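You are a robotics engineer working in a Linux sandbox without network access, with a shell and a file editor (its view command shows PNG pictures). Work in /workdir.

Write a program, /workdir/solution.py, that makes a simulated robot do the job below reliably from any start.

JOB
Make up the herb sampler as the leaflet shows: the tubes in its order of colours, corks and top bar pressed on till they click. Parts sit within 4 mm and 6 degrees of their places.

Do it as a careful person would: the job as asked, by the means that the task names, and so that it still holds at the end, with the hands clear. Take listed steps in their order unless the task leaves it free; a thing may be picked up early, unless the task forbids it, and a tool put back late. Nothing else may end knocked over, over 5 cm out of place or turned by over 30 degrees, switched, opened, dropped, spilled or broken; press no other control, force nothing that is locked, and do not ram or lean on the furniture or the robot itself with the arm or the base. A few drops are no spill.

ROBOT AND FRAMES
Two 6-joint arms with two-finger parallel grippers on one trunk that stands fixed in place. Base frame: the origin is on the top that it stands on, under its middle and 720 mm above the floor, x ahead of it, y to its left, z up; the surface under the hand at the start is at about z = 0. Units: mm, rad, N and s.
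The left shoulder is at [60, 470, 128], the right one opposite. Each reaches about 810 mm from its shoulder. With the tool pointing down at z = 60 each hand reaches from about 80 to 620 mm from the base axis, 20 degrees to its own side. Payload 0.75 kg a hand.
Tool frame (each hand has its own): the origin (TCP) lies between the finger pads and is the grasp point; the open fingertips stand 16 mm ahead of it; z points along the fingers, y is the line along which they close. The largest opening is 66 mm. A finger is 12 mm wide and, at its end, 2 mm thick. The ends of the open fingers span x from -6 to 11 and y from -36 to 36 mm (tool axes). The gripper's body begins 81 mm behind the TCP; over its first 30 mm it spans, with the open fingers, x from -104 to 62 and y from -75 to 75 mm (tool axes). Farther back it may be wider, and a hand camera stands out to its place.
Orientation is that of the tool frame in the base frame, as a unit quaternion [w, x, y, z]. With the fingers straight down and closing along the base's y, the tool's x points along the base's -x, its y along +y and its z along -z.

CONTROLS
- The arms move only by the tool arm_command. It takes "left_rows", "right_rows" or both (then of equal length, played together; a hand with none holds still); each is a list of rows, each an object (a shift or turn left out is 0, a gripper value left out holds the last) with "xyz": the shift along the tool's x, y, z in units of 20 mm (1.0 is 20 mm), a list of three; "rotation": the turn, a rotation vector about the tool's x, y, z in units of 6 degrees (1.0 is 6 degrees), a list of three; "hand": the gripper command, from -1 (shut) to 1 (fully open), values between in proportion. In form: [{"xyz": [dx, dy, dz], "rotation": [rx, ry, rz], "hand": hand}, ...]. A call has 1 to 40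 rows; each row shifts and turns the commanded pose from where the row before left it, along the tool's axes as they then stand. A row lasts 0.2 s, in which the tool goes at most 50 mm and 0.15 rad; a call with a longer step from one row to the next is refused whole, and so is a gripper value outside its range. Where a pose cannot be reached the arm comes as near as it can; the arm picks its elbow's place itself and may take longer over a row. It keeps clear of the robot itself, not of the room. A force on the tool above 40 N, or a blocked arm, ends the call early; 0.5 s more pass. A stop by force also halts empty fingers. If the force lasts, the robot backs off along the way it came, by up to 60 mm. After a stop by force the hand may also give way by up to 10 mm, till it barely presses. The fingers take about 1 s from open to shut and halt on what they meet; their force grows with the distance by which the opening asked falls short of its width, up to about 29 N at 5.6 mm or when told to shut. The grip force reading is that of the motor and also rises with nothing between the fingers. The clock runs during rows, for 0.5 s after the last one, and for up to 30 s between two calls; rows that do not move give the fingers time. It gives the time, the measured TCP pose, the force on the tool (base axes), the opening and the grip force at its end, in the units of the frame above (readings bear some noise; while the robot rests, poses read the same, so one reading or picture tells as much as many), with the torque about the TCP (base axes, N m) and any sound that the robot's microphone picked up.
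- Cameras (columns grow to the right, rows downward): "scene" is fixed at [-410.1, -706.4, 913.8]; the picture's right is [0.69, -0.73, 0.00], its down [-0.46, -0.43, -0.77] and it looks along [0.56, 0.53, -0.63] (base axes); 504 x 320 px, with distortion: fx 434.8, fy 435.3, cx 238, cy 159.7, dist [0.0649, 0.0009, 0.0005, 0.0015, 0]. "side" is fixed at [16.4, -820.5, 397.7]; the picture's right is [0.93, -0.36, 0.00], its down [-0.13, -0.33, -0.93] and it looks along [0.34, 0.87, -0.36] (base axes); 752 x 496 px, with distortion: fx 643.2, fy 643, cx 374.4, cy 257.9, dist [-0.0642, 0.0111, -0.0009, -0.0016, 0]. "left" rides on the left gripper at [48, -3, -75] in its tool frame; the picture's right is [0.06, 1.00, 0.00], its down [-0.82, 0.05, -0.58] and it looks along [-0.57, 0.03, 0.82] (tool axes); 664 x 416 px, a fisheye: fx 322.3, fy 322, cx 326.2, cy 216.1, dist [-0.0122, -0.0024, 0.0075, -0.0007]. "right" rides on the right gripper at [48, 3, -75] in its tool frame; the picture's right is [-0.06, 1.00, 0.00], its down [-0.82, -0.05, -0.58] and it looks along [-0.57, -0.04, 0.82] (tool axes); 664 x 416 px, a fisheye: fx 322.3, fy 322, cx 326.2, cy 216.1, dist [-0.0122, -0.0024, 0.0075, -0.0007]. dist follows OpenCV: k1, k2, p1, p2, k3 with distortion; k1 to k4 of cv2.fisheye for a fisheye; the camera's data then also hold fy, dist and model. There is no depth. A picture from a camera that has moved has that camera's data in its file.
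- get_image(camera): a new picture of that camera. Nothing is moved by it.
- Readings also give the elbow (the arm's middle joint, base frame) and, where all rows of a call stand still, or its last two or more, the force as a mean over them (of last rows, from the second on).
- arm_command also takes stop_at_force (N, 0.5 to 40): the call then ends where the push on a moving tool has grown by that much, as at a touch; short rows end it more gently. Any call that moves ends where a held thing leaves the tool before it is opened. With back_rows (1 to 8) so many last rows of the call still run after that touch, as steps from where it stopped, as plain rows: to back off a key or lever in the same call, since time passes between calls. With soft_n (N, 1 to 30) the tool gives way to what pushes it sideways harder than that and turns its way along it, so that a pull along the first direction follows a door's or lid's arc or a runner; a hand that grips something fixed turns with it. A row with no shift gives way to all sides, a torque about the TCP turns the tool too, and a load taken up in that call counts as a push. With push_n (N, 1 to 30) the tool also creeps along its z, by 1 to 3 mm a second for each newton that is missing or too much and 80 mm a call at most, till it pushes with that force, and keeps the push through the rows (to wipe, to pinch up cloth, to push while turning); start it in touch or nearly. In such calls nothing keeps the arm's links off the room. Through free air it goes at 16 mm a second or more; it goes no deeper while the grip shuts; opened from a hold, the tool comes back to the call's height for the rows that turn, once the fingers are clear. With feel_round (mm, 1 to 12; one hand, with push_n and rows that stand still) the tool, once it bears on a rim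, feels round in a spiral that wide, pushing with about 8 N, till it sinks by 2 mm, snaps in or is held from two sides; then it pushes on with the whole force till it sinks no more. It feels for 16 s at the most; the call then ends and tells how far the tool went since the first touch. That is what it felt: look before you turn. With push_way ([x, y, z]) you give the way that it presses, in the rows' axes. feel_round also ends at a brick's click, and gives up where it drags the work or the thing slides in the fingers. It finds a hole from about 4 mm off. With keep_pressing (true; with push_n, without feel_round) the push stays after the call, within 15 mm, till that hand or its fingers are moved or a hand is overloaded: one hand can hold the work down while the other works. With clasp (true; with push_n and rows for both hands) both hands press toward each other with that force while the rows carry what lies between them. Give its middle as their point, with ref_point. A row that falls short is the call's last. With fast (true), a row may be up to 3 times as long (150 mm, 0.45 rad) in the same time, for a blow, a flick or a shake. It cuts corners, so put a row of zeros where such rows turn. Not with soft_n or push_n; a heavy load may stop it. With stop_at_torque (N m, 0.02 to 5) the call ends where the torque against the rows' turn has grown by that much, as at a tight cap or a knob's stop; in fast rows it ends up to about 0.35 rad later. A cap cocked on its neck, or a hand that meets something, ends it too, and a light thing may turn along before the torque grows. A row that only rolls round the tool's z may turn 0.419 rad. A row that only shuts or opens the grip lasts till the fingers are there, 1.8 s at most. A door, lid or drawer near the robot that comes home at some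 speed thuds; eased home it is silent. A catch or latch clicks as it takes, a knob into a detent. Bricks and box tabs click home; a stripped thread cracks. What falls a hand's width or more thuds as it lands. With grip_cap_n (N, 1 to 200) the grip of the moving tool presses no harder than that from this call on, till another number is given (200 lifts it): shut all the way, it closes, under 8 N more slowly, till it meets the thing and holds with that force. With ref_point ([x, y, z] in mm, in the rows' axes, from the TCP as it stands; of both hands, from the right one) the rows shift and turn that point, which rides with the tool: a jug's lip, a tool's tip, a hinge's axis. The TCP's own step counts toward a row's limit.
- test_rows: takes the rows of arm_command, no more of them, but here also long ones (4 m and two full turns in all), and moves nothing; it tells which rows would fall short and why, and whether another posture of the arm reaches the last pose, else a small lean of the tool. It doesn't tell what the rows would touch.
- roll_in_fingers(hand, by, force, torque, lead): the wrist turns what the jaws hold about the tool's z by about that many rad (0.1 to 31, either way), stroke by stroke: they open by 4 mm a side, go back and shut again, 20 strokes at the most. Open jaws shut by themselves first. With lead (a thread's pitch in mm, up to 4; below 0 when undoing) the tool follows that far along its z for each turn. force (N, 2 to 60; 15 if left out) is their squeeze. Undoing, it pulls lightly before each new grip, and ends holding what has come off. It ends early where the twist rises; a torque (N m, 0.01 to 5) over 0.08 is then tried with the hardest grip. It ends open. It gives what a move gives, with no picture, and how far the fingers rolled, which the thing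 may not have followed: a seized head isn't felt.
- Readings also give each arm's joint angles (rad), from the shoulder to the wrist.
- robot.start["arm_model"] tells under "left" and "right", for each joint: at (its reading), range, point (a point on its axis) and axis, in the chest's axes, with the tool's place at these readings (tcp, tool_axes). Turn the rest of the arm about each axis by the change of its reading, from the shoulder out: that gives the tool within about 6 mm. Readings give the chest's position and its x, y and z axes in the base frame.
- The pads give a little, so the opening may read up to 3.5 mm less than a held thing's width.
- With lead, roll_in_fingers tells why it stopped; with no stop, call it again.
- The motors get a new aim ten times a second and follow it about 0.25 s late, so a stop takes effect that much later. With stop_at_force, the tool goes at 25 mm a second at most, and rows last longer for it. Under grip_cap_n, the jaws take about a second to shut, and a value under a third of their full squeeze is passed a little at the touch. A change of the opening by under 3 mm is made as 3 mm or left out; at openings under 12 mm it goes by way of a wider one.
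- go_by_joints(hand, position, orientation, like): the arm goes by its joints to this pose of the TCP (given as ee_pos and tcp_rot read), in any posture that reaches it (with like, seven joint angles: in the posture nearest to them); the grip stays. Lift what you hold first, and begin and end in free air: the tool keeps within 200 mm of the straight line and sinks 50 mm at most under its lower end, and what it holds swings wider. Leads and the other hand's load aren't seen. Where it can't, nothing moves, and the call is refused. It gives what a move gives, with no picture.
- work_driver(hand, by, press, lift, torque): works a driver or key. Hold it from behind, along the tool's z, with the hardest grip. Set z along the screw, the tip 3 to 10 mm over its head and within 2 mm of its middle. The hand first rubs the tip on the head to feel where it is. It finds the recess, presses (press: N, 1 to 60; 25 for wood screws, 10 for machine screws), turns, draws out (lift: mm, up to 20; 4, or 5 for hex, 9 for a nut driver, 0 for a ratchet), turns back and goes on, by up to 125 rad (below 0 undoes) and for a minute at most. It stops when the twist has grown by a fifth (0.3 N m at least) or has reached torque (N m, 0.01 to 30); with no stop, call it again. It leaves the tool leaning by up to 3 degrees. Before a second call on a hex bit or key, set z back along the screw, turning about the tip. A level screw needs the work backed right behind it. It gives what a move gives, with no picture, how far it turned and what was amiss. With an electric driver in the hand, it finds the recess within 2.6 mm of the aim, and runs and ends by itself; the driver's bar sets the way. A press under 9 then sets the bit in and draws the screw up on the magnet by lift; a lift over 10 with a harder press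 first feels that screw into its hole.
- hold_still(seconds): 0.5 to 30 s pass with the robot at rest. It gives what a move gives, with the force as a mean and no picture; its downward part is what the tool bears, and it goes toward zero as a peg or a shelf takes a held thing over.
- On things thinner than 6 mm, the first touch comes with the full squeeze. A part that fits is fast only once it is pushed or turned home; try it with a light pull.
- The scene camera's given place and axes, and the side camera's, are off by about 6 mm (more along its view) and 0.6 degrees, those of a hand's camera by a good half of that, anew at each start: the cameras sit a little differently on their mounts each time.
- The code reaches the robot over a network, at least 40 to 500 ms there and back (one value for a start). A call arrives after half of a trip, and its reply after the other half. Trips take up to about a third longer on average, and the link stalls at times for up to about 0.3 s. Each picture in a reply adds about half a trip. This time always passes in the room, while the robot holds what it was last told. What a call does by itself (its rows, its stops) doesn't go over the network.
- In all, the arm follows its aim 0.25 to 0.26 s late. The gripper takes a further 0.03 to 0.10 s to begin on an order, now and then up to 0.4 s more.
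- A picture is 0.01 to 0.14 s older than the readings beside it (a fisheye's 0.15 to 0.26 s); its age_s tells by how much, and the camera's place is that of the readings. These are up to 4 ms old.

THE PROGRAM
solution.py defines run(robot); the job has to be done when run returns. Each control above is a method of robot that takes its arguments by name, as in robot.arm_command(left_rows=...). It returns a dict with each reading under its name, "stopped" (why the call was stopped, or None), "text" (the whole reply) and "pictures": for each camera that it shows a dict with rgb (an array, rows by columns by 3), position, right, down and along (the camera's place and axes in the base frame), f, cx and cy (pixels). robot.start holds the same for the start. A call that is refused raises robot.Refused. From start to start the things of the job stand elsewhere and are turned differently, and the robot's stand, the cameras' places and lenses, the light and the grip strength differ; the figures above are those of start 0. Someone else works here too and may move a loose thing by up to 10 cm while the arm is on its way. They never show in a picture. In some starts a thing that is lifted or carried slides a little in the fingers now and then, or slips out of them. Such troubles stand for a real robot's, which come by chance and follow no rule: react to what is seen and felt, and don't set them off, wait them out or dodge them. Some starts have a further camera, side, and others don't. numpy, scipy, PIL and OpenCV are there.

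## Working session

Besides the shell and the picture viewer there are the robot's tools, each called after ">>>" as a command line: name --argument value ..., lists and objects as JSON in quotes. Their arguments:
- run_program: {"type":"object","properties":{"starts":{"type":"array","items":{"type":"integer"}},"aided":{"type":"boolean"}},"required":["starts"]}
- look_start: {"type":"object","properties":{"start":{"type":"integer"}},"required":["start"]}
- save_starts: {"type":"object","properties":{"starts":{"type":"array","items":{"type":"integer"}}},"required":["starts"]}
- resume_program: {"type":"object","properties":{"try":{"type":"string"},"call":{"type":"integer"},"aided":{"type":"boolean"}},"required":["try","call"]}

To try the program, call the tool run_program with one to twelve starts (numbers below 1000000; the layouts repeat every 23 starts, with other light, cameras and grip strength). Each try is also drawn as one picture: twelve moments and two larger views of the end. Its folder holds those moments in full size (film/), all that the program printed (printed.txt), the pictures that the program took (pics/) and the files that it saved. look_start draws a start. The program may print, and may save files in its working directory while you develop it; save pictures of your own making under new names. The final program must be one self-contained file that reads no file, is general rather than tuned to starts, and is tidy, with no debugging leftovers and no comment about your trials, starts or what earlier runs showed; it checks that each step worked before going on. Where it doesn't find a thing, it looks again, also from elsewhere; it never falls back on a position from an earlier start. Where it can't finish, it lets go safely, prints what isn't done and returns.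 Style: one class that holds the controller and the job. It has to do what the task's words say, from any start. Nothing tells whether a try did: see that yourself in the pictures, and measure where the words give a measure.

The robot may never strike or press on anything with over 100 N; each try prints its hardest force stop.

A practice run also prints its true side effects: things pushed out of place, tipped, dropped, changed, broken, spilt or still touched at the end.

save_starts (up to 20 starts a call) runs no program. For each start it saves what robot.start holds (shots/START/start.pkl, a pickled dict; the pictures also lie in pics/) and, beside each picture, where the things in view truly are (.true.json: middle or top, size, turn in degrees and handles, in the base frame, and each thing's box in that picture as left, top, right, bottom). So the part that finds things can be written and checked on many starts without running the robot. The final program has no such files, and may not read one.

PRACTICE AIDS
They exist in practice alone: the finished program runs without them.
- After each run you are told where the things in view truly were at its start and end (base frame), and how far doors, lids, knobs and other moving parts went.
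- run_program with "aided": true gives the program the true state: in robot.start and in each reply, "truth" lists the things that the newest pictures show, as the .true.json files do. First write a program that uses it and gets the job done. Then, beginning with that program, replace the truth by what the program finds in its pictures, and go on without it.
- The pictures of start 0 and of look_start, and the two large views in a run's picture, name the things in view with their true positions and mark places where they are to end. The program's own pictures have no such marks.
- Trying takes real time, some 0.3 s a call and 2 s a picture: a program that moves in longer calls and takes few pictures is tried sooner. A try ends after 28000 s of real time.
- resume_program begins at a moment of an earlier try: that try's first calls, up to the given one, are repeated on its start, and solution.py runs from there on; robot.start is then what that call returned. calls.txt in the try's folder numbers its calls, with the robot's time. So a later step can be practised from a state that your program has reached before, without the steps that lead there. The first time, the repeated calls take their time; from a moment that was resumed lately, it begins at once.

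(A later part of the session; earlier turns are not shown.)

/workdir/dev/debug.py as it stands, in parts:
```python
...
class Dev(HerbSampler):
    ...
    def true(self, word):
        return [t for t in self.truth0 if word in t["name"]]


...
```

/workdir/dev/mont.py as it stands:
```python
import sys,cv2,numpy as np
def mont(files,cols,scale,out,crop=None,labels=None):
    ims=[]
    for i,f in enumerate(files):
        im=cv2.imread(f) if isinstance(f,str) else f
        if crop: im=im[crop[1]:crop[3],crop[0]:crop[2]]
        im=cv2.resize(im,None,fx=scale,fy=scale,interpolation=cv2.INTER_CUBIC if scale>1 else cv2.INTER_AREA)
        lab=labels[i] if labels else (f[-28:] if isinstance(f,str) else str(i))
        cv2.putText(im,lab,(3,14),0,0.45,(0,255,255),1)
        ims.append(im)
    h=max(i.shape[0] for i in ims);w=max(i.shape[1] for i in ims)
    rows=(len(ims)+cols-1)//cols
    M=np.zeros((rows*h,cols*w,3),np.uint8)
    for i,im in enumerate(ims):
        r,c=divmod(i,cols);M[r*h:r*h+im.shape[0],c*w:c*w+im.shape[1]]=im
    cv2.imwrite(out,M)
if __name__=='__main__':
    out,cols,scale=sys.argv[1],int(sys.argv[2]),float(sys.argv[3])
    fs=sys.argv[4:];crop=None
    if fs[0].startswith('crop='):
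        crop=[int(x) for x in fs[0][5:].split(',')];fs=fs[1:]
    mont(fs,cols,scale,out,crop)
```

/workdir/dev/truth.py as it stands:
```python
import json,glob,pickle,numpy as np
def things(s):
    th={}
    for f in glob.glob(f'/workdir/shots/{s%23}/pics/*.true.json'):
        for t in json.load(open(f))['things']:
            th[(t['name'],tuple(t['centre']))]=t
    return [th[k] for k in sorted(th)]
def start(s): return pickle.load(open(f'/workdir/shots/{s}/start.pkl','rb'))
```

```bash
cd /workdir/dev; cat src/f_find.py src/g_plan.py
```

```text
    # ------------------------------------------------------------ finding the loose parts

    def search(self, view, shape, guess, prior, tries, rods=(), enough=0.85):
        """The best of several fits that start at random within the prior."""
        best = fit(view, shape, guess, prior, (5, 3, 2), rods)
        for step in self.random.multivariate_normal(np.zeros(6), prior, tries):
            if best.share > enough:
                break
            other = fit(view, shape, guess, prior, (9, 6, 4, 3, 2), rods, nudge(guess, 0.7 * step))
            best = other if other.hits > best.hits else best
        return best

    def off_the_stand(self, view):
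        """1 where the picture shows neither the fingers nor the stand and what it holds."""
        free = view.clear.copy()
        for pose, half, rounding in self.stand_solids():
            corners = np.mgrid[-1:2:2, -1:2:2, -1:2:2].reshape(3, -1).T * (half + (rounding + 2, rounding + 2, 1))
            for piece in np.linspace(-0.8, 0.8, 5):
                points = corners * (0.2, 1, 1) + (piece * corners[-1, 0], 0, 0)
                pixels = np.clip(pixels_of(view, apply(pose, points)), -2000, 2000).astype(np.int32)
                cv2.fillConvexPoly(free, cv2.convexHull(pixels), 0)
        return free

    def stand_solids(self):
        stand = self.stand()
        solids = [(stand @ level_pose(0, 0, STAND_TOP / 2), np.r_[STAND_HALF, STAND_TOP / 2], 0.0)]
        solids += [(stand @ level_pose(x, 0, PEG_TOP / 2), PEG_TOP / 2 * UP, POST_RADIUS) for x in (-POST_X, POST_X)]
        return solids + [solid_of(*part) for part in self.fitted()]

    def sleeve_colour(self, view, feet, axis=UP, across=(-8, 0, 8), heights=(49, 64, 79)):
        """The colours on the near side of the sleeves of tubes with their feet at these points."""
        side = unit(np.cross(axis, view.pose[:3, 3] - feet))
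        near = np.cross(side, axis)
        spots = [feet + z * axis + y * side + np.sqrt(max(0, SLEEVE_RADIUS ** 2 - y * y)) * near
                 for z in heights for y in across]
        return np.array([sample(view.colour * view.free[..., None], pixels_of(view, spot)) for spot in spots])

    def find_tubes(self, view):
        """The upright tubes that this picture shows outside the stand."""
        view.free = self.off_the_stand(view)
        feet = top_view(view, TRAY_FLOOR, *TABLE, 3)[0]
        inside = self.sleeve_colour(view, feet)
        hue = unit(inside.mean(0))
        around = self.sleeve_colour(view, feet, across=(-18, 18), heights=(64,))
        herb = sample(view.colour, pixels_of(view, feet + HERB_TOP * UP))
        score = np.sort((inside * hue).sum(-1), 0)[2:7].mean(0)
        score = np.minimum(score, 0.6 * score + (herb * hue).sum(-1)) - np.maximum((around * hue).sum(-1), 0).mean(0)
        tubes = []
        for index in peaks(cv2.GaussianBlur(score, (0, 0), 0.8), 7, 0.1, 16):
            found = self.search(view, tube_outline, make_pose(feet[index]),
                                spread(5, 5, 4, 0.01, 0.01, 0.001), 8, self.rods())
            colour = np.median(self.sleeve_colour(view, found.pose[None, :3, 3])[:, 0], axis=0)
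            if found.share > 0.74 and found.hits > 30 and np.linalg.norm(colour) > 0.18:
                tubes.append(SimpleNamespace(kind=TUBE, colour=colour, **vars(found)))
        return tubes

    def cork_colour(self, view):
        """+1 where the picture shows the colour of cork, -1 where it does not, 0 where hidden."""
        pale = (abs(view.hue - 40) < 12) & (view.saturation > 0.2) & (view.saturation < 0.6) & (view.light > 0.5)
        glaring = view.glare & (abs(view.hue - 50) < 20) & (view.saturation > 0.06)
        return (2 * (pale | glaring).astype(np.float32) - 1) * self.off_the_stand(view)

    def fit_cork(self, view, spot, doubt):
        """Tries every way in which a cork can rest near `spot`, and returns the best fit."""
        fits = []
        for tilt in CORK_TILTS:
            lying = 1 < tilt < 2
            for toward in np.radians(np.arange(0, 360, 20) if lying else np.zeros(5)):
                guess = resting(CORK, spot, TRAY_FLOOR / 2, tilt, toward)
                prior = play(guess, make_pose(middle_of(CORK, guess)), doubt, doubt, 4, 0.03, 0.03, 0.3 if lying else 0.001)
                start = shifted(guess, self.random.normal(size=3) * (0 if lying else 2))
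                fits.append(fit(view, cork_outline, guess, prior, (7, 5, 3, 2), self.rods(), start))
        return max(fits, key=lambda found: found.share * min(found.hits, 40))

    def find_corks(self, view):
        """The corks that this picture shows outside the stand."""
        points, pixels = top_view(view, 15, *TABLE, 2)
        radius = np.hypot(*np.mgrid[-12:13, -12:13]) * 2
        disc, rim = radius < 9.5, abs(radius - 22) < 2
        score = cv2.filter2D(sample(self.cork_colour(view), pixels), -1, disc / disc.sum() - rim / rim.sum())
        corks = []
        score *= np.linalg.norm(points - view.pose[:3, 3], axis=2) < 420
        score *= distance_to(points + 25 * UP, [*self.fixtures.values()]) > 10
        for index in peaks(cv2.GaussianBlur(score, (0, 0), 1.5), 11, 1.1, 10):
            found = self.fit_cork(view, points[index], 3)
            if found.share > 0.76 and found.hits > 30:
                corks.append(SimpleNamespace(kind=CORK, **vars(found)))
        return corks

    def find_bars(self, view):
        """The top bar, if this picture shows it on the table."""
        points, pixels = top_view(view, BAR_HEIGHT, *TABLE, 3)
        (length, width), rim = BAR_HALF, 18
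        patches = [(0, 0, length + 24, width + rim, -0.8), (0, 0, length + 3, width + 7, 0), (0, 0, length, width - 3, 1)]
        score, index, yaw = best_placing(sample(self.teak(view) * self.off_the_stand(view), pixels), patches,
                                         np.radians(np.arange(0, 180, 2)), 3)
        found = self.search(view, bar_outline, level_pose(*points[index][:2], 0, yaw),
                            spread(8, 8, 4, 0.02, 0.02, 0.04), 15, self.rods())
        return [SimpleNamespace(kind=BAR, **vars(found))] if score > 0.7 and found.share > 0.75 and found.hits > 50 else []

    def plate_side(self, view):
        """+1 or -1 for the side, along the stand's y, that bears the label plate; 0 if that is unclear."""
        side = np.sign(apply(inverse(self.stand()), view.pose[:3, 3])[1])
        face = apply(self.stand(), [(x, side * STAND_HALF[1], z) for x in range(-90, 91, 6) for z in (17, 21, 25)])
        pixels, outward = pixels_of(view, face), side * self.stand()[:3, 1]
        seen = (sample(view.clear, pixels) > 0.9) & (unit(view.pose[:3, 3] - face) @ outward > 0.25)
        teak = np.mean(sample(self.teak(view), pixels[seen])) if seen.sum() > 40 else 0
        return -side * np.sign(teak) * (abs(teak) > 0.4)

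    def read_leaflet(self, view, tubes):
        """The tubes in the order of the leaflet's finished picture, from its left; None if unseen."""
        maps, spots, free = [], [], self.off_the_stand(view)
        for tube in tubes:
            off = np.degrees(wrapped(np.radians(view.hue) - heading(tube.colour)))
            shows = np.clip(view.saturation, 0, 0.6) * np.exp(-(off / 16) ** 4) * free
            shows = cv2.GaussianBlur(shows.astype(np.float32), (0, 0), 2.0)
            maps.append(cv2.dilate(shows, np.ones((3, 3))))
            spots += [index[::-1] for index in peaks(cv2.GaussianBlur(shows, (0, 0), 2.5), 11, 0.12, 25)]
        best, order = 0.24, None
        for ends in product(*(on_level(view, np.reshape(spots, (-1, 2)), z) for z in LEAFLET_ROW[:, 2])):
            if 70 < np.linalg.norm(ends[0] - ends[1]) < 105 and unit(ends[0] - ends[1])[1] > 0.7:
                row = pixels_of(view, np.linspace(*ends, 6))
                table = np.transpose([sample(shows, row) for shows in maps])
                match = linear_sum_assignment(np.log(table + 0.01), maximize=True)
                score = (table[match].min() + table[match].mean()) / 2
                if table[match].min() > 0.12 and score > best:
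                    best, order, found = score, [tubes[k] for k in match[1]], np.array(ends)
        if order:
            axes = turn((heading(found[0] - found[1]) - heading(LEAFLET_ROW[0] - LEAFLET_ROW[1])) * UP)
            sheet = make_pose((found - LEAFLET_ROW @ axes.T).mean(0), axes @ turn((0, -LEAFLET_SLOPE, 0)))
            half = np.array([LEAFLET_LENGTH / 2, LEAFLET_WIDTH / 2, 30])
            self.fixtures["leaflet"] = sheet @ make_pose(half * (1, 0, -1)), half, 0.0
        return order

    def note(self, view, kind):
        """Adds the parts of this kind that the picture shows to those known."""
        finder = self.find_tubes if kind is TUBE else self.find_corks if kind is CORK else self.find_bars
        for part in sorted(finder(view), key=lambda part: part.share):
            same = [known for known in self.loose(kind) if kind is BAR
                    or np.linalg.norm(middle_of(kind, known.pose) - middle_of(kind, part.pose)) < 22
                    or kind is TUBE and hue_gap(known.colour, part.colour) < 0.14]
            self.forget(*same)
            self.parts.append(part)

    def loose(self, kind):
        return [part for part in self.parts if part.kind is kind]

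    def forget(self, *parts):
        self.parts = [known for known in self.parts if all(known is not part for part in parts)]

    def locate(self, view, part):
        """Measures a part anew from close by; False if it is not there."""
        middle = middle_of(part.kind, part.pose)
        if part.kind is CORK:
            found = self.fit_cork(view, middle, 5)
        else:
            lying = self.long_way(part) is not None
            prior = play(part.pose, make_pose(middle), 5, 5, 4, 0.012, 0.012, 0.04 if lying else 0.001)
            found = self.search(view, part.kind.outline, part.pose, prior, 25, self.rods())
        if found.share < 0.7 or found.hits < 25:
            return False
        part.pose = found.pose
        return True

    def check_load(self, view, arm):
        """Measures how a part sits in the arm's fingers; False if it is not seen there.

        The other hand's camera is only trusted with what the holding hand's own sees badly.
        """
        part, tool, best = arm.load, self.pose(arm), None
        guess, pads = tool @ part.held, tool @ make_pose(PAD)
        side, yaw = (0.6, 0.015) if view.arm is arm else (0.15, 0.0005)
        for slide, swing, enough in ((1.5, 0.03, 0.68), (6, 0.035, 0.6), (6, 0.15, 1)):
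            prior = play(guess, pads, slide, side, 1.3 * slide, 0.015, swing, yaw)
            found = self.search(view, part.kind.outline, guess, prior, int(4 * slide), enough=0.75)
            best = found if best is None or found.hits > 1.25 * best.hits else best
            if best.share > enough:
                break
        if best.share > 0.55:
            part.held = inverse(tool) @ best.pose
        return best.share > 0.55
    # ------------------------------------------------------------ planning

    def other(self, arm):
        return self.right if arm is self.left else self.left

    def solids(self, without=None):
        """All that stands on the table."""
        solids = [(level_pose(*POLE[0], 0), 900 * UP, POLE[1]), *self.fixtures.values(), *self.stand_solids()]
        return solids + [solid_of(part.kind, part.pose) for part in self.parts if part is not without]

    def route(self, arm, start, goal, balls, solids):
        """The corners of the shortest of some ways over and in front of things that keeps clear; or None."""
        ends, front = np.array([start[:3, 3], goal[:3, 3]]), self.stand()[:3, 1]
        tight = room([start, goal], balls, solids) - 1.5

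        def clear(corners, margin):
            poses = np.array([pose for leg in zip(corners, corners[1:]) for pose in trace(arm, *leg, 9, False)])
            need = np.minimum(margin, (tight + 0.1 * np.linalg.norm(poses[:, None, :3, 3] - ends, axis=2)).min(1))
            return (room(poses, balls, solids) > need).all() and follow(arm, poses, wrist=0.25)

        def ways_out(pose, margin):
            ways, home = [[pose]], unit((arm.points[1] - pose[:3, 3]) * (1, 1, 0))
            for up, out in product((0, 40, 90, 140), (0 * front, 70 * front, 130 * front, 90 * home + 30 * UP)):
                way = [pose] + [shifted(pose, up * UP)] * (up > 0) + [shifted(pose, up * UP + out)] * int(out.any())
                ways += [way] if len(way) > 1 and clear(way, margin) else []
            return ways

        def length(pair):
            way = pair[0] + pair[1][::-1]
            return sum(np.linalg.norm(gap(*leg)[:3]) + 25 for leg in zip(way, way[1:]))

        if clear([start, goal], 15):
            return [goal]
        for margin in (15, 10, 6):
            for out, into in sorted(product(ways_out(start, margin), ways_out(goal, margin)), key=length):
                if clear([out[-1], into[-1]], margin):
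                    return out[1:] + into[::-1]
        return None

    def travel(self, arm, goal, opening=None):
        """Goes to a pose without touching anything, with the hand or with what it holds."""
        balls, load = hand_balls(max(self.opening(arm), opening or 0)), arm.load
        if load:
            balls = np.vstack([balls, np.c_[apply(load.held, load.kind.balls[:, :3]), load.kind.balls[:, 3]]])
        beside, its_load = self.pose(self.other(arm)), self.other(arm).load
        solids = self.solids() + [(beside @ make_pose((-20, 0, -115)), np.array([85, 76, 130]), 0.0)]
        solids += [solid_of(its_load.kind, beside @ its_load.held)] if its_load else []
        corners = self.route(arm, self.pose(arm), goal, balls, solids)
        if corners is None:
            raise NoWay(f"the {arm.name} arm finds no free way to {goal[:3, 3].round()}")
        self.move(arm, *corners, opening=opening)

    def choose(self, arm, tools, opening, solids, rise, steepest):
        """Cost and index of the best tool pose that can be reached, left along the tool and risen from."""
        chains = [[tool, backed(tool, 25), backed(tool, 50), shifted(tool, rise * UP)] for tool in tools]
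        fair = [k for k, tool in enumerate(tools) if abs(lean_of(tool)) < steepest and abs(twist(arm, tool)) < 1.9
                and max(stretch(arm, pose) for pose in chains[k]) < WRIST_REACH - 6]
        options = []
        for k, space in zip(fair, room([chains[k] for k in fair], hand_balls(opening), solids).min(1) if fair else ()):
            cost = ((lean_of(tools[k]) - 0.2) / 0.25) ** 2 + (twist(arm, tools[k]) / 0.8) ** 2
            cost += 60 * abs(tools[k][2, 1]) + max(0, 12 - space) ** 2 / 6 + max(0, stretch(arm, chains[k][-1]) - 550) / 20
            options += [(cost, k)] if space > 2 else []
        for cost, k in sorted(options):
            if follow(arm, chains[k], wrist=0.35):
                return cost, k
        return None

    def grip(self, part, facing, lean, roll=0.0):
        """The tool pose that takes hold of a part, and how the part then sits in the tool."""
        point, axes = apply(part.pose, part.kind.grip * UP), tool_axes(facing, lean)
        tips = hand_balls(0)[:2]
        floor = TRAY_FLOOR if part.kind is CORK and tilt_of(part.pose) < 2.6 else 2.0
        point[2] = max(point[2], floor - ((tips[:, :3] - PAD) @ axes[2] - tips[:, 3]).min() + 14 * abs(roll))
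        held = inverse(make_pose(point - axes @ PAD, axes)) @ part.pose
        if part.kind is not BAR:
            held = held @ level_pose(0, 0, 0, heading(held[1, :3]) - np.pi / 2)
        axes = tool_axes(facing, lean, roll)
        return make_pose(point - axes @ PAD, axes), held

    def long_way(self, part):
        """The heading across which a part has to be gripped; None if any will do."""
        axis = part.pose[:3, 0 if part.kind is BAR else 2]
        return heading(axis) if abs(axis[2]) < 0.8 else None

    def plan(self, part, targets, rise, steepest):
        """The best arm and grip with which to take a part to one of the target poses, or None."""
        plans, solids, kind, along = [], self.solids(part), part.kind, self.long_way(part)
        for arm, lean in product((self.left, self.right), LEANS):
            ahead = heading(part.pose[:3, 3] - arm.points[1])
            groups = [ahead + np.radians(np.arange(-90, 91, 15))] if along is None else [[along], [along + np.pi]]
            for facings in groups:
                ways = list(product(facings, [lean], [0.0] if along is None else ROLLS))
                tools, helds = zip(*(self.grip(part, *way) for way in ways))
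                end = self.choose(arm, [target @ inverse(helds[0]) for target in targets],
                                  kind.width + LET_GO, solids, rise, steepest)
                start = end and self.choose(arm, tools, kind.width + TAKE, solids, LIFT, 1.0)
                if start:
                    way = ways[start[1]]
                    plans.append(SimpleNamespace(cost=start[0] + end[0], arm=arm, way=way, stops=(
                        backed(tools[start[1]], 50), shifted(targets[end[1]] @ inverse(helds[0]), rise * UP))))
        for plan in sorted(plans, key=lambda plan: plan.cost)[:4]:
            if all(self.route(plan.arm, lookout(plan.arm, PARKING), stop, hand_balls(kind.width), solids) for stop in plan.stops):
                return plan
        return None

    def free_spots(self):
        """Places on the table in front of the stand with room around them, those between the arms first."""
        grid = np.mgrid[170:301:15, -330:331:30, 10:11].reshape(3, -1).T.astype(float)
        grid = grid[distance_to(grid, self.solids()) > 48]
        spots = []
        for spot in sorted(grid, key=lambda spot: np.linalg.norm(spot - (220, -20, 0))):
            spots += [spot] if all(np.linalg.norm(spot - taken) > 55 for taken in spots) else []
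        return spots

    def plan_stopover(self, part, targets, rise, steepest):
        """A plan to set a part down so that it can go on from there, and the poses to set it in."""
        def at(pose):
            return SimpleNamespace(kind=part.kind, pose=pose)

        def standing(spot):
            return spins(resting(part.kind, spot, 0)) if part.kind is CORK else []

        spots = self.free_spots()
        for spot in spots if part.kind is CORK else ():
            plan = self.plan(part, standing(spot), LIFT, 0.95)
            if plan and self.plan(at(standing(spot)[0]), targets, rise, steepest):
                return plan, standing(spot)
        for spot in sorted(spots, key=lambda spot: np.linalg.norm(spot - part.pose[:3, 3]))[:4]:
            for toward in np.radians(np.arange(0, 360, 30)):
                poses = spins(resting(part.kind, spot, 0, CORK_TILTS[2], toward), 2)
                plan = self.plan(part, poses, LIFT, 0.95)
                if plan and (self.plan(at(poses[0]), targets, rise, steepest)
                             or self.plan(at(poses[0]), standing(spot), LIFT, 0.95)):
                    return plan, poses
        return None, None
```

```bash
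cd /workdir/dev; cat src/h_job.py src/z_end.py; cat debug.py build.sh e22.py lg.sh show.py
```

```text
    # ------------------------------------------------------------ looking round

    def park(self, arm):
        if arm.side * self.pose(arm)[1, 3] < 300 or self.pose(arm)[2, 3] < 190:
            self.travel(arm, lookout(arm, PARKING))

    def views(self, arm, poses):
        """A picture from each of these poses that the hand can get to."""
        for pose in poses:
            self.park(self.other(arm))
            try:
                self.travel(arm, pose, None if arm.load else FULL_OPENING)
            except NoWay:
                continue
            yield self.look(arm)

    def gazes(self, arm):
        return [gaze(arm, apply(self.stand(), (arm.side * x, 0, STAND_TOP)), *how) for x, *how in GAZES]

    def survey_stand(self, arm):
        """Looks from here and there until the stand is found."""
        for view in self.views(arm, [lookout(arm, place) for place in STAND_VIEWS]):
            if self.find_stand(view):
                return
        raise Trouble("the stand is not to be seen")

    def calibrate(self, arm):
        """Looks at the stand from several sides until one set of the arm's errors explains the pictures."""
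        prior, views = (self.state.copy(), self.doubt.copy()), []
        self.survey_stand(arm)
        for view in self.views(arm, self.gazes(arm)):
            views.append(view)
            for first in range(len(views)) if len(views) > 3 else ():
                self.state, self.doubt = (part.copy() for part in prior)
                if self.calibrate_mount(views) and self.find_stand(views[first]):
                    fits = [self.track_stand(each, 10) for each in views[first + 1:] + views[:first]]
                    if sum(bool(found) and found.share > 0.75 for found in fits) >= 3:
                        self.plate += sum(self.plate_side(each) for each in views)
                        return
        self.state, self.doubt = prior
        raise Trouble(f"the {arm.name} camera does not make out the stand")

    def survey(self, kind, enough, near=None):
        """Looks for parts of a kind, first around `near`, until there are enough."""
        first = self.right if kind is CORK else self.left
        places = list(product((first, self.other(first)), TABLE_VIEWS))
        if near is not None:
            places.sort(key=lambda place: np.linalg.norm(apply(lookout(*place), 200 * UP)[:2] - near[:2]))
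        for arm, place in places:
            if enough():
                return
            for view in self.views(arm, [lookout(arm, place)]):
                self.note(view, kind)

    def survey_leaflet(self):
        """Learns the order of colours."""
        self.survey(TUBE, lambda: len(self.loose(TUBE)) >= 6)
        tubes = sorted(self.loose(TUBE), key=lambda tube: -tube.share)[:6]
        if len(tubes) < 6:
            raise Trouble(f"only {len(tubes)} tubes are to be seen")
        for arm in (self.left, self.right):
            for view in self.views(arm, [lookout(arm, place) for place in LEAFLET_VIEWS]):
                self.note(view, BAR)
                order = self.read_leaflet(view, tubes)
                if order:
                    self.colours = [tube.colour for tube in order]
                    return
        raise Trouble("the leaflet cannot be read")

    def observe(self, arm):
        """Measures the stand and the held part in one picture."""
        view, before = self.look(arm), self.stand()
        if not self.track_stand(view) and not self.find_stand(view):
            raise Trouble("the stand is not where it was")
        if np.linalg.norm(gap(self.stand(), before) * [1, 1, 1, 150, 150, 150]) > 12:
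            raise Trouble("the stand has moved")
        if arm.load:
            self.check_load(view, arm)
        return view

    # ------------------------------------------------------------ handling

    def take(self, part, plan):
        """Picks a part up; False if a close look shows that the plan no longer suits."""
        arm, kind, (facing, lean, roll) = plan.arm, part.kind, plan.way
        self.park(self.other(arm))
        self.travel(arm, backed(self.grip(part, *plan.way)[0], 50), kind.width + TAKE)
        before, along = part.pose, self.long_way(part)
        if not self.locate(self.look(arm), part):
            self.forget(part)
            self.lost = before[:3, 3]
            return False
        if np.linalg.norm(middle_of(kind, part.pose) - middle_of(kind, before)) > 10 or abs(tilt_of(part.pose) - tilt_of(before)) > 0.2:
            return False
        turned = 0 if along is None else wrapped(self.long_way(part) - along)
        if abs(turned) > 0.2:
            return False
        tool, held = self.grip(part, facing + turned, lean, roll)
        self.move(arm, backed(tool, 30), tool, speed=14)
        self.settle(arm, PAD, tool, 1.5)
        part.held = shifted(held, apply(inverse(self.pose(arm)), tool[:3, 3]) * (1, 0, 1))
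        self.set_opening(arm, 0)
        if abs(self.opening(arm) - kind.width) > 3.5:
            self.set_opening(arm, kind.width + TAKE)
            self.move(arm, backed(tool, 50), speed=14, free=False)
            raise Trouble(f"the fingers missed the {kind.name}")
        self.forget(part)
        arm.load = part
        self.move(arm, shifted(tool, LIFT * UP), speed=10, free=False)
        return True

    def carry(self, arm, targets, rise, steepest):
        """Brings the held part to `rise` over the best of the target poses, and tells which that is."""
        tools, opening = [target @ inverse(arm.load.held) for target in targets], arm.load.kind.width + LET_GO
        self.park(self.other(arm))
        left = list(range(len(tools)))
        for _ in range(4):
            choice = self.choose(arm, [tools[k] for k in left], opening, self.solids(), rise, steepest)
            if choice is None:
                break
            index = left.pop(choice[1])
            try:
                self.travel(arm, shifted(tools[index], rise * UP))
                return index
            except NoWay:
                continue
        raise NoWay(f"the {arm.load.kind.name} cannot be brought to its place")

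    def let_go(self, arm):
        self.move(arm, self.pose(arm), free=False)
        self.set_opening(arm, self.opening(arm) + LET_GO)
        arm.load = None
        self.move(arm, backed(self.pose(arm), 50), speed=12, free=False)

    def set_down(self, arm, poses):
        """Sets the held part on the table, in one of these poses."""
        part = arm.load
        pose = poses[self.carry(arm, poses, LIFT, 0.95)]
        self.check_load(self.look(arm), arm)
        self.move(arm, shifted(pose, 7 * UP) @ inverse(part.held), speed=12)
        self.lower(arm, 24)
        part.pose = pose
        self.parts.append(part)
        self.let_go(arm)

    def candidates(self, kind, place):
        """The loose parts that would do; for a tube, `place` is its number in the order of colours."""
        if kind is TUBE:
            return [tube for tube in self.loose(TUBE)
                    if np.argmin([hue_gap(tube.colour, colour) for colour in self.colours]) == place]
        return sorted(self.loose(kind), key=lambda part: (tilt_of(part.pose) > 0.5, -part.pose[1, 3]))

    def bring(self, kind, seats, rise, steepest, place=None):
        """Brings a part over one of these poses in the stand; returns the arm and that pose."""
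        for _ in range(14):
            targets = [self.stand() @ seat for seat in seats]
            for arm in (self.left, self.right):
                if arm.load:
                    return arm, seats[self.carry(arm, targets, rise, steepest)]
            self.survey(kind, lambda: self.candidates(kind, place), self.lost)
            self.lost = None
            for part in self.candidates(kind, place):
                plan, stopover = self.plan(part, targets, rise, steepest), None
                if plan is None:
                    plan, stopover = self.plan_stopover(part, targets, rise, steepest)
                if plan:
                    if self.take(part, plan) and stopover:
                        self.set_down(plan.arm, stopover)
                    break
            else:
                break
        raise Trouble(f"no {kind.name} can be brought to its place")

    def over(self, arm, seat, height):
        """The tool pose that holds the load so high over its seat in the stand."""
        return self.stand() @ shifted(seat, height * UP) @ inverse(arm.load.held)

    def height_over(self, arm, seat):
        return (self.pose(arm) @ arm.load.held)[2, 3] - seat[2, 3]

    def watch(self, arm):
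        """The other hand measures the held top bar and the stand from the side."""
        watcher = self.other(arm)
        for x, y, z, facing, lean in BAR_VIEWS:
            axes = tool_axes(self.state[26] - np.pi / 2 + watcher.side * np.radians(facing), np.radians(lean))
            goal = make_pose(apply(self.stand(), (watcher.side * x, y, z)), axes)
            try:
                if np.linalg.norm(gap(goal, self.pose(watcher))) > 8:
                    self.travel(watcher, goal, FULL_OPENING)
            except NoWay:
                continue
            if self.check_load(self.observe(watcher), arm):
                return

    def line_up(self, arm, seat, height):
        """Measures stand and load close together, and holds the load so high over its seat."""
        if arm.load.kind is BAR:
            # Right over the stand, the bar would hide it.
            self.move(arm, self.over(arm, shifted(seat, (0, 35, 0)), height + 10), speed=10)
        self.observe(arm)
        self.move(arm, self.over(arm, seat, height), speed=8)
        if arm.load.kind is BAR:
            self.watch(arm)
        else:
            self.observe(arm)

    def insert(self, arm, seat, depth):
        """Finds the mouth that lies `depth` over the seat and lets the held part sink into it."""
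        kind = arm.load.kind
        for offset in ((0, 0), (0, 0), (1.5, 0), (-1.5, 0), (0, 1.5), (0, -1.5)):
            self.line_up(arm, seat, depth + 8)
            foot, mouth, goal = arm.load.held[:3, 3], shifted(seat, (*offset, depth)), -5
            self.settle(arm, foot, self.over(arm, mouth, 4), 0.6)
            for _ in range(6):
                self.ease(arm, foot, self.over(arm, mouth, goal))
                if self.height_over(arm, mouth) > max(goal + 2, -8):
                    self.wring(arm, foot, kind.wring)
                height = self.height_over(arm, mouth)
                if height < -8:
                    return
                goal = height - 2 if height > -2.5 else max(height - 6, -11.5)
            if kind is CORK and height < -4.5:
                return
            self.move(arm, self.over(arm, mouth, 14), speed=8, free=False)
        raise Trouble(f"the {kind.name} does not go in")

    def thumb(self, spot):
        """Presses on a point of the stand's frame with shut fingertips; True if that made a click."""
        top, options = apply(self.stand(), spot), []
        for arm in (self.left, self.right):
            ahead = heading(top - arm.points[1])
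            tools = [make_pose(top + 14 * UP - axes @ TIP, axes) for axes in
                     (tool_axes(ahead + twisted, lean) for twisted, lean in product((0, -0.4, 0.4), LEANS[5:10]))]
            choice = self.choose(arm, tools, 0, self.solids(), 10, 0.62)
            if choice:
                options.append((choice[0] + np.linalg.norm(self.pose(arm)[:3, 3] - top) / 80, arm, tools[choice[1]]))
        if not options:
            raise NoWay(f"no hand can press at {top.round()}")
        _, arm, tool = min(options, key=lambda option: option[0])
        self.park(self.other(arm))
        self.travel(arm, tool, 0)
        self.observe(arm)
        tool = shifted(tool, apply(self.stand(), spot) - top)
        self.settle(arm, TIP, shifted(tool, -6 * UP), 1.2)
        self.ease(arm, TIP, shifted(tool, -15 * UP))
        clicked = self.press(arm, TIP, (5, 10, 14, 18, 21, 24, 27))
        self.move(arm, backed(tool, 10), speed=8, free=False)
        return clicked

    def measure(self, view, kind, seat, *sigmas):
        """The step from its seat to where a part is seen in the stand; None if it is not seen."""
        guess = self.stand() @ seat
        found = self.search(view, kind.outline, guess, spread(*sigmas), 15, enough=0.75)
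        return gap(found.pose, guess) if found.share > 0.55 and found.hits > 20 else None

    # ------------------------------------------------------------ the steps

    def put_tube(self, place, slot):
        arm, seat = self.bring(TUBE, spins(level_pose(HOLES[slot], 0, HOLE_FLOOR)), 52, 0.8, place)
        self.insert(arm, seat, STAND_TOP - HOLE_FLOOR)
        self.move(arm, self.over(arm, seat, -5), speed=5, free=False)
        if self.height_over(arm, seat) > 8:
            self.move(arm, self.over(arm, seat, 52), speed=8, free=False)
            raise Trouble("the tube sticks in its hole")
        self.slots[slot] = True
        self.let_go(arm)
        self.measure(self.observe(arm), TUBE, seat, 1.5, 1.5, 3, 0.02, 0.02, 0.001)

    def put_cork(self, slot):
        arm, seat = self.bring(CORK, spins(level_pose(HOLES[slot], 0, CORK_SEAT)), 30, 0.48)
        self.insert(arm, seat, PLUG_LENGTH)
        self.corked[slot] = True
        self.let_go(arm)
        self.measure(self.observe(arm), CORK, seat, 2, 2, 4, 0.05, 0.05, 0.001)
        self.thumb((HOLES[slot], 0, CORK_SEAT + CORK_HEIGHT))

    def put_bar(self):
        arm, seat = self.bring(BAR, spins(level_pose(0, 0, POST_TOP), 2), 30, 0.5)
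        self.insert(arm, seat, PEG_TOP - POST_TOP)
        self.bar_on = True
        self.let_go(arm)
        self.measure(self.observe(self.other(arm)), BAR, seat, 2, 2, 3, 0.02, 0.02, 0.01)
        for x in (-125, 125):
            self.thumb((x, 0, POST_TOP + BAR_HEIGHT))

    def recover(self):
        """After a mishap: takes the arms in hand again and sees what they still hold."""
        for arm in (self.left, self.right):
            self.anchor(arm)
            if arm.load and self.opening(arm) < arm.load.kind.width - 7:
                self.lost, arm.load = self.pose(arm)[:3, 3], None

    def persist(self, step, *arguments):
        for attempt in range(6):
            try:
                return step(*arguments)
            except Trouble:
                if attempt == 5:
                    raise
                self.recover()

    def run(self):
        self.recover()
        for arm in (self.left, self.right):
            self.persist(self.calibrate, arm)
        self.survey_leaflet()
        slots = range(6) if self.plate < 0 else range(5, -1, -1)
        for group in ((0, 1, 2), (3, 4, 5)):
            for place in sorted(group, key=slots.__getitem__):
                self.persist(self.put_tube, place, slots[place])
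        self.survey(CORK, lambda: len(self.loose(CORK)) >= 6)
        for slot in (2, 1, 0, 3, 4, 5):
            self.persist(self.put_cork, slot)
        self.persist(self.put_bar)
        self.park(self.left)
        self.park(self.right)

def run(robot):
    HerbSampler(robot).run()


# ================================================================ development harness
import pickle, os, sys, time, traceback, copy


def plain(reply):
    out = {k: v for k, v in reply.items() if k not in ("pictures",)}
    out["pictures"] = {c: {k: v for k, v in p.items() if k != "rgb"} for c, p in reply.get("pictures", {}).items()}
    return out


class Spy:
    """Passes calls on to the robot and keeps them for offline replay."""

    def __init__(self, robot):
        self.robot, self.start, self.Refused = robot, robot.start, robot.Refused
        self.calls, self.truth, self.now = [], {}, 0.0
        self.file = open("log.txt", "w", buffering=1)

    def say(self, *words):
        print("[%d %.0fs]" % (len(self.calls), self.now), *words, file=self.file)

    def __getattr__(self, name):
        def call(**kwargs):
            try:
                reply = getattr(self.robot, name)(**kwargs)
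            except self.robot.Refused as error:
                self.calls.append((name, kwargs, str(error)))
                self.say("REFUSED", name, error)
                raise
            self.calls.append((name, kwargs, plain(reply)))
            self.now = reply.get("time_s", self.now)
            for line in reply.get("text", "").split("\n"):
                if any(w in line.lower() for w in ("sound", "click", "thud", "heard")): self.say("SOUND", line[:200])
            if reply.get("stopped"):
                self.say("STOPPED", name, reply["stopped"])
            return reply
        return call


def flat(part):
    return part and {**vars(part), "kind": part.kind.name}


def dump(H):
    return copy.deepcopy(dict(slots=H.slots, corked=H.corked, bar_on=H.bar_on, fixtures=H.fixtures, plate=H.plate, colours=H.colours, lost=H.lost,
                              parts=[flat(p) for p in H.parts], loads=[flat(a.load) for a in (H.left, H.right)]))


def restore(H, world):
    kinds = {k.name: k for k in (TUBE, CORK, BAR)}
    back = lambda d: d and SimpleNamespace(**{**d, "kind": kinds[d["kind"]]})
    world = copy.deepcopy(world)
    H.parts = [back(p) for p in world.pop("parts")]
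    H.left.load, H.right.load = [back(p) for p in world.pop("loads")]
    vars(H).update(world)


def short(x):
    if isinstance(x, SimpleNamespace):
        if hasattr(x, "side"): return x.name[0].upper()
        if hasattr(x, "rgb"): return "v%d" % x.number
        if hasattr(x, "way"): return "plan(%s %s c%.0f)" % (x.arm.name[0].upper(), np.degrees(x.way).round().astype(int).tolist(), x.cost)
        if hasattr(x, "kind"): return "%s(%s t%.0f)" % (x.kind.name, middle_of(x.kind, x.pose).round(1).tolist(), np.degrees(tilt_of(x.pose)))
        if hasattr(x, "outline"): return x.name
        if hasattr(x, "share"): return "fit(%d %.2f)" % (x.hits, x.share)
    if isinstance(x, np.ndarray):
        if x.shape == (6,): return "%s%s" % (x[:3].round(1).tolist(), np.degrees(x[3:]).round(1).tolist())
        return str((x[:3, 3] if x.shape == (4, 4) else x).round(1).tolist())
    if isinstance(x, (list, tuple)): return "[%d]" % len(x) if len(x) > 6 else "[" + " ".join(map(short, x)) + "]"
    if callable(x): return ""
    return "%.2f" % x if isinstance(x, float) else str(x)


def traced(name, before=False):
    def method(self, *args, **kwargs):
        text = name + " " + " ".join(map(short, args))
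        if before: self.say(">", text); self.tag = name
        try:
            result = getattr(HerbSampler, name)(self, *args, **kwargs)
        except Trouble as trouble:
            if not getattr(trouble, "told", 0): self.say("TROUBLE in", text, ":", trouble)
            trouble.told = 1
            raise
        if not before: self.say("   ", name, *map(short, args), "->", short(result))
        return result
    return method


class Dev(HerbSampler):
    for _name in ("put_tube", "put_cork", "put_bar", "take", "set_down", "insert", "recover", "survey_stand", "calibrate", "survey_leaflet", "let_go", "thumb"): locals()[_name] = traced(_name, True)
    for _name in ("locate", "measure", "find_stand", "plate_side", "find_tubes", "find_corks", "find_bars", "calibrate_mount", "carry"): locals()[_name] = traced(_name)

    def track_stand(self, view, *args):
        self.place(view); a, t = self.stand(), view.tool
        result = super().track_stand(view, *args)
        self.say("    track", short(view), None if result is None else short(gap(inverse(self.stand()) @ view.tool, inverse(a) @ t)), short(result))
        return result

    def check_load(self, view, arm):
        a = arm.load.held
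        result = super().check_load(view, arm)
        self.say("    load", short(view), short(view.arm), short(result), short(gap(arm.load.held, a)))
        return result

    def press(self, arm, point, forces):
        self.pressing = point, apply(self.pose(arm), point)
        self.say("    touch", short(apply(inverse(self.stand()), self.pressing[1])), "lean %.0f" % np.degrees(lean_of(self.pose(arm))))
        try: return super().press(arm, point, forces)
        finally: self.pressing = None

    def lead(self, arm, *angles):
        super().lead(arm, *angles)
        if getattr(self, "pressing", None):
            out = unit((self.pressing[1] - arm.points[1]) * (1, 1, 0)); axes = np.array([out, np.cross(UP, out), UP])
            self.say("      pressed", short(axes @ (apply(self.pose(arm), self.pressing[0]) - self.pressing[1])), short(axes @ self.reading[arm.name + "_force"]))

    def ease(self, arm, point, goal):
        before = self.miss(arm, point, goal)
        super().ease(arm, point, goal)
        self.say("      ease", short(before * (1, 1, 1, 138)), "->", short(self.miss(arm, point, goal) * (1, 1, 1, 138)))

    def wring(self, arm, point, angle):
        before = self.pose(arm)
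        super().wring(arm, point, angle)
        self.say("      wring", short(-self.miss(arm, point, before) * (1, 1, 1, 138)))

    def set_opening(self, arm, opening, **options):
        super().set_opening(arm, opening, **options)
        self.say("    opening", short(opening), self.opening(arm), self.reading[arm.name + "_grasp_force"])

    def checkpoint(self, name):
        arms = [{k: getattr(a, k) for k in ("aim", "trim", "mount", "grey")} for a in (self.left, self.right)]
        pickle.dump(dict(world=dump(self), state=self.state, doubt=self.doubt, arms=arms, calls=len(self.robot.calls)), open("cp_%s.pkl" % name, "wb"))
        self.say("CHECKPOINT", name, len(self.robot.calls))

    def resume(self, path):
        cp = pickle.load(open(path, "rb"))
        restore(self, cp["world"]); self.state, self.doubt = cp["state"], cp["doubt"]
        for arm, values in zip((self.left, self.right), cp["arms"]): vars(arm).update(values)

    def persist(self, step, *arguments):
        self.checkpoint("%03d" % len(self.robot.calls))
        return super().persist(step, *arguments)

    def __init__(self, robot):
        super().__init__(Spy(robot))
        self.say, self.shots, self.tag = self.robot.say, [], ""
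        self.truth0 = robot.start.get("truth")

    def look(self, arm, *args, **kwargs):
        view = super().look(arm, *args, **kwargs)
        view.number = len(self.robot.calls)
        self.shots.append(dict(number=view.number, arm=arm.name, tag=self.tag, reading=plain(self.reading),
                               state=self.state.copy(), doubt=self.doubt.copy(), mount=arm.mount,
                               grey=arm.grey, world=dump(self)))
        return view

    def save(self):
        pickle.dump(dict(start=plain(self.robot.start), calls=self.robot.calls, views=self.shots,
                         state=self.state, doubt=self.doubt), open("log.pkl", "wb"))

    def true(self, word):
        return [t for t in self.truth0 if word in t["name"]]


def guarded(job, work):
    try:
        work()
    except Exception:
        job.say(traceback.format_exc())
        print(traceback.format_exc().splitlines()[-1][-150:])
    finally:
        job.save()


def run(robot):
    H = Dev(robot)
    guarded(H, H.run)
    H.checkpoint("end")


def resumed(robot, folder, name):
    """A Dev at checkpoint `name` of an earlier try; resume_program must be given the same call."""
    class Old:
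        start = pickle.load(open(folder + "/log.pkl", "rb"))["start"]
        def __getattr__(self, key): return getattr(robot, key)
    H = Dev(Old())
    H.resume("%s/cp_%s.pkl" % (folder, name))
    H.reading = H.robot.hold_still(seconds=0.5)
    return H
#!/bin/bash
# build.sh [experiment.py]: sol.py = the clean program; solution.py = sol.py + debug + experiment
cd /workdir/dev; cat src/*.py > sol.py
if [ -n "$1" ]; then cat sol.py debug.py $1 > ../solution.py; else cp sol.py ../solution.py; fi
python3 -m py_compile ../solution.py

def run(robot):
    seed = os.getcwd().split("start")[-1].split("_")[0]
    H = resumed(robot, "/workdir/runs/016_start" + seed, {"3": 392}[seed])
    def work():
        H.put_bar()
        H.park(H.left); H.park(H.right)
    guarded(H, work)
#!/bin/bash
# lg.sh run 'start pattern' [lines] : the log from the first match on, without the small stuff
awk "/$2/{p=1} p" /workdir/runs/$1/log.txt | grep -vE "${4:-track v[0-9]* .-?0\.[0-9], -?0\.[0-9], -?0\.[0-9]\]|^ |^Trace|^$}" | sed -E 's/^\[([0-9]*) [0-9]*s\] +/\1 /' | cut -c1-150 | head -${3:-60}
"""show.py run:num[:crop] ... -> /tmp/a.png with the believed stand, fingers and load drawn in"""
import sys
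from off import *
ims=[];cache={}
cols=int(sys.argv[1]);scale=float(sys.argv[2])
for a in sys.argv[3:]:
    name,nums,*box=a.split(':');R=cache.setdefault(name,None) or Run(name);cache[name]=R
    for num in nums.split(','):
        k=max(k for k,e in enumerate(R.views) if e['number']<=int(num))
        v=R.view(k);H=R.H
        if k+1<len(R.views):
            e=R.views[k+1];H.state=e['state'].copy();H.place(v)
            for arm,l in zip((H.left,H.right),e['world']['loads']):
                if arm.load and l: arm.load.held=l['held']
        im=image(v,scale)
        outline(im,v,H.stand(),stand_outline,scale,(255,255,0),.8);outline(im,v,v.tool,lambda e:finger_outline(v.opening),scale,(0,255,0),.8)
        for arm in (H.left,H.right):
            if arm.load: outline(im,v,H.pose(arm)@arm.load.held,arm.load.kind.outline,scale,(255,0,255),.8)
        for p in H.parts: outline(im,v,p.pose,p.kind.outline,scale,(0,0,255),.7)
        if box: l,t,r,b=(np.array(box[0].split(','),float)*scale).astype(int);im=im[t:b,l:r].copy()
        ims.append(label(im,'%s %d %s'%(name,v.number,v.arm.name)))
ims+=[0*ims[0]]*(-len(ims)%cols)
cv2.imwrite('/tmp/a.png',np.vstack([np.hstack(ims[i:i+cols]) for i in range(0,len(ims),cols)]))
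```

```bash
cd /workdir/dev; cat /workdir/runs/017_start3/log.txt | cut -c1-170 | tail -40; cat off.py; ls /workdir/runs/017_start3 /workdir/runs/017_start3/pics
```

```text
[1 624s] > put_bar 
[4 628s]     find_bars v4 -> []
[7 632s]     find_bars v7 -> []
[10 636s]     find_bars v10 -> [top bar([440.7, 42.0, 6.5] t0)]
[10 636s] > take top bar([440.7, 42.0, 6.5] t0) plan(L [271, 18, 0] c2)
[13 642s]     locate v13 top bar([440.8, 41.0, 7.4] t0) -> True
[15 647s]       ease [-1.8, 0.9, 1.0, 0.3] -> [-0.5, -0.1, 1.8, 0.6]
[16 648s]     opening 0 29.1 32.8
[18 654s]     carry L [[333.3, 13.3, 134.0] [333.3, 13.3, 134.0]] 30 0.50 -> 0
[18 654s] > insert L [0.0, 0.0, 134.0] 12.00
[21 657s]     track v21 None None
[21 657s]     track v21 None None
[21 657s]     find_stand v21 -> None
[21 657s] TROUBLE in insert L [0.0, 0.0, 134.0] 12.00 : the stand is not where it was
[21 657s] Traceback (most recent call last):
  File "solution.py", line 1692, in guarded
    work()
    ~~~~^^
  File "solution.py", line 1720, in work
    H.put_bar()
    ~~~~~~~~~^^
  File "solution.py", line 1603, in method
    result = getattr(HerbSampler, name)(self, *args, **kwargs)
  File "solution.py", line 1482, in put_bar
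    self.insert(arm, seat, PEG_TOP - POST_TOP)
    ~~~~~~~~~~~^^^^^^^^^^^^^^^^^^^^^^^^^^^^^^^
  File "solution.py", line 1603, in method
    result = getattr(HerbSampler, name)(self, *args, **kwargs)
  File "solution.py", line 1414, in insert
    self.line_up(arm, seat, depth + 8)
    ~~~~~~~~~~~~^^^^^^^^^^^^^^^^^^^^^^
  File "solution.py", line 1403, in line_up
    self.observe(arm)
    ~~~~~~~~~~~~^^^^^
  File "solution.py", line 1277, in observe
    raise Trouble("the stand is not where it was")
<run_path>.Trouble: the stand is not where it was

import os
os.environ['OMP_NUM_THREADS']=os.environ['OPENBLAS_NUM_THREADS']='1'
"""offline access to the pictures of a run"""
import pickle,glob,os,json,copy
from sol import *
cv2.setNumThreads(0)
from mont import mont
import truth
exec(open('/workdir/dev/debug.py').read())
class Fake:
    class Refused(Exception): pass
class Run:
        s.path=path if os.path.isdir(path) else '/workdir/runs/'+path
        s.L=pickle.load(open(s.path+'/log.pkl','rb'));s.seed=int(s.path.rstrip('/').split('start')[-1])
        files=sorted((f for f in glob.glob(s.path+'/pics/*.png') if not os.path.basename(f).startswith('000_')),key=lambda f:int(os.path.basename(f).split('_')[0]))
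        gi=[i for i,c in enumerate(s.L['calls']) if c[0]=='get_image']
        s.files=dict(zip(gi,files[len(files)-len(gi):]));s.views=s.L['views']
        r=Fake();r.start=s.L['start'];s.H=HerbSampler(r)
    def view(s,k,final=False):
        e=s.views[k];H=s.H;arm=getattr(H,e['arm']);i=max(j for j in s.files if j<e['number'])
        H.reading=e['reading'];src=s.L if final else e
        H.state=src['state'].copy();H.doubt=src['doubt'].copy();arm.mount=e['mount'] if 'mount' in e else e['mounts'][0];arm.grey=e['grey'];restore(H,e['world'])
        pic=dict(s.L['calls'][i][2]['pictures'][e['arm']]);pic['rgb']=cv2.imread(s.files[i])[...,::-1]
        v=H.make_view(arm,pic);v.tag=e['tag'];v.truth=s.L['calls'][i][2].get('truth');v.number=e['number'];v.file=s.files[i];return v
    def find(s,word): return [k for k,e in enumerate(s.views) if word in e['tag']]
    def at(s,number): return [k for k,e in enumerate(s.views) if e['number']==number][0]
def image(v,scale=1):
    im=np.ascontiguousarray(v.rgb[...,::-1].astype(np.uint8))
    return cv2.resize(im,None,fx=scale,fy=scale,interpolation=cv2.INTER_CUBIC) if scale!=1 else im
def dots(im,px,scale=1,col=(255,0,255),r=1):
    for p in np.atleast_2d(px):
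        if np.isfinite(p).all() and abs(p).max()<5000: cv2.circle(im,tuple((((p+.5)*scale-.5)*16).round().astype(int).tolist()),int(r*16),col,-1,cv2.LINE_AA,4)
def outline(im,v,pose,shape,scale=1,col=(255,0,255),r=1):
    o=shape(apply(inverse(pose),v.pose[:3,3]));dots(im,pixels_of(v,apply(pose,o[:,:3])),scale,col,r)
def crop(im,c,half,scale=1):
    c=(np.array(c)*scale).astype(int);h=(np.array(half)*scale*np.ones(2)).astype(int)
    p=cv2.copyMakeBorder(im,4000//4,4000//4,4000//4,4000//4,cv2.BORDER_CONSTANT);c=np.clip(c,-1000+h,np.array(im.shape[1::-1])+1000-h)+1000
    return p[c[1]-h[1]:c[1]+h[1],c[0]-h[0]:c[0]+h[0]].copy()
def label(im,text): cv2.putText(im,text,(3,13),0,.42,(0,0,0),3);cv2.putText(im,text,(3,13),0,.42,(0,255,255),1);return im
def start_view(s,name):
    r=Fake();r.start=truth.start(s);H=HerbSampler(r);arm=getattr(H,name);r.get_image=lambda camera:r.start;r.hold_still=lambda seconds:r.start
    return H,H.look(arm)
def true_in(s,name): return json.load(open(f'/workdir/shots/{s}/pics/000_{name}.true.json'))['things']

def replay(path):
    """views in order with a calibration that is redone by the present code"""
    R=Run(path);r=Fake();r.start=R.L['start'];H=HerbSampler(r)
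    for e in R.views:
        arm=getattr(H,e['arm']);i=max(j for j in R.files if j<e['number']);H.reading=e['reading']
        if arm.mount is None: arm.mount=e['mount'] if 'mount' in e else e['mounts'][0]
        pic=dict(R.L['calls'][i][2]['pictures'][e['arm']]);pic['rgb']=cv2.imread(R.files[i])[...,::-1]
        v=H.make_view(arm,pic);v.tag=e['tag'];v.seed=R.seed;v.number=e['number'];yield H,v

def views_of(path,*tags):
    """views with the final offline calibration"""
    st=pickle.load(open(path+'/recal.pkl','rb'))
    for H,v in replay(path):
        if v.tag.startswith(tags):
            H.state,H.doubt=st[0].copy(),st[1].copy();H.place(v);H.mask_fingers(v);yield H,v
def nearest(seed,word,p):
    ts=[t for t in truth.things(seed) if word in t['name']]
    if not ts: return None,np.full(3,999.)
    t=min(ts,key=lambda t:np.linalg.norm(t['centre']-p));return t,p-t['centre']
RUNS=sorted(glob.glob('/workdir/runs/00[79]*'))
def pmap(f,xs):
    from multiprocessing import Pool
    with Pool(2) as P: return P.map(f,xs)
/workdir/runs/017_start3:
calls.txt
film
film.png
log.pkl
log.txt
pics
printed.txt
solution.py

/workdir/runs/017_start3/pics:
446_left.json
446_left.png
449_left.json
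449_left.png
452_left.json
452_left.png
455_left.json
455_left.png
464_left.json
464_left.png
```

```bash
cd /workdir/dev; rm -f /tmp/a.png; python3 show.py 2 1.3 017_start3:13,21
```

```text
(no output)
```

View /tmp/a.png

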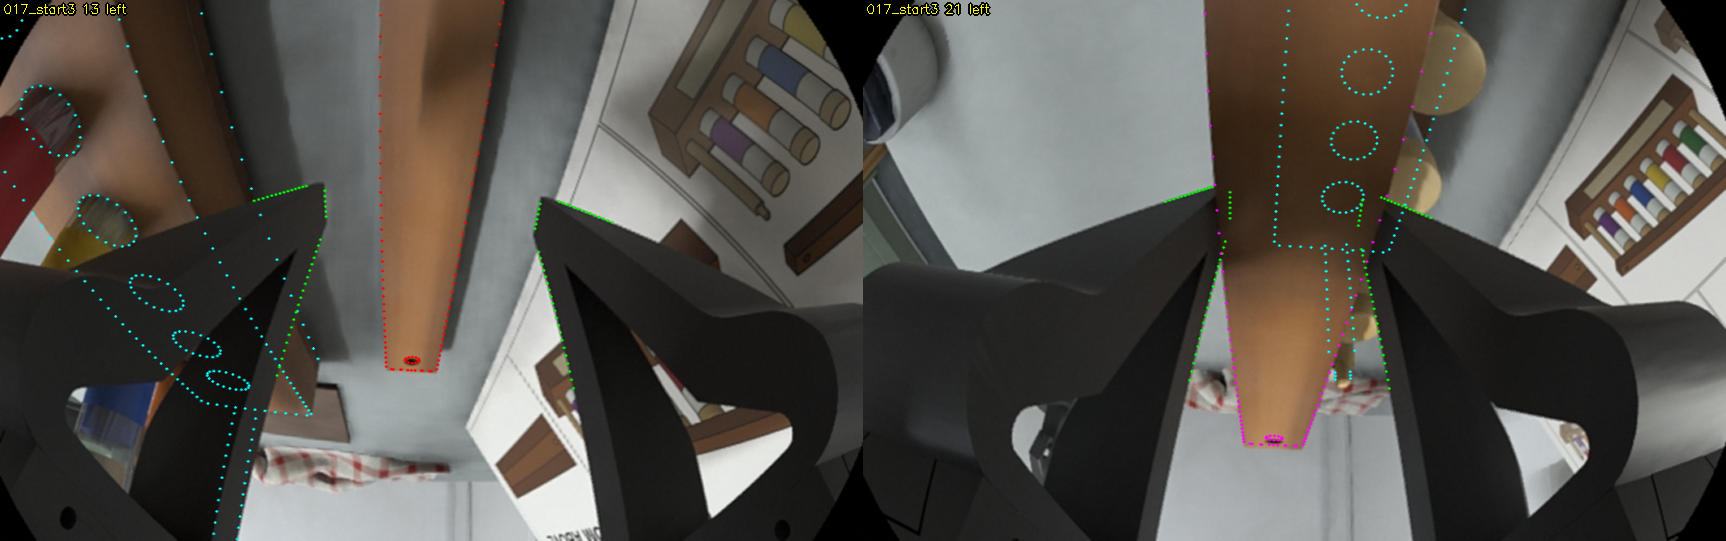

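```bash
cd /workdir/dev; sed -i 's/shifted(seat, (0, 35, 0)), height + 10), speed=10)/shifted(seat, (0, 85, 0)), height + 10), speed=16)/' src/h_job.py && ./build.sh e22.py; python3 - <<'E'
import json
for t in json.load(open('/workdir/shots/3/pics/000_scene.true.json'))['things']:
    if 'bar' in t['name'] or 'stand' in t['name']: print(t)
E
```

```text
{'name': 'teak tube stand', 'centre': [334.0, 14.0, 73.0], 'size': [304.0, 80.0, 146.0], 'yaw': -87.0, 'tilt': 0, 'foot_top_z': [0.0, 146.0], 'box': [245, 117, 322, 218]}
{'name': 'top bar', 'centre': [441.0, 43.0, 8.0], 'size': [304.0, 30.0, 16.0], 'yaw': -89.0, 'tilt': 0, 'foot_top_z': [0.0, 16.0], 'box': [287, 156, 350, 228]}
```

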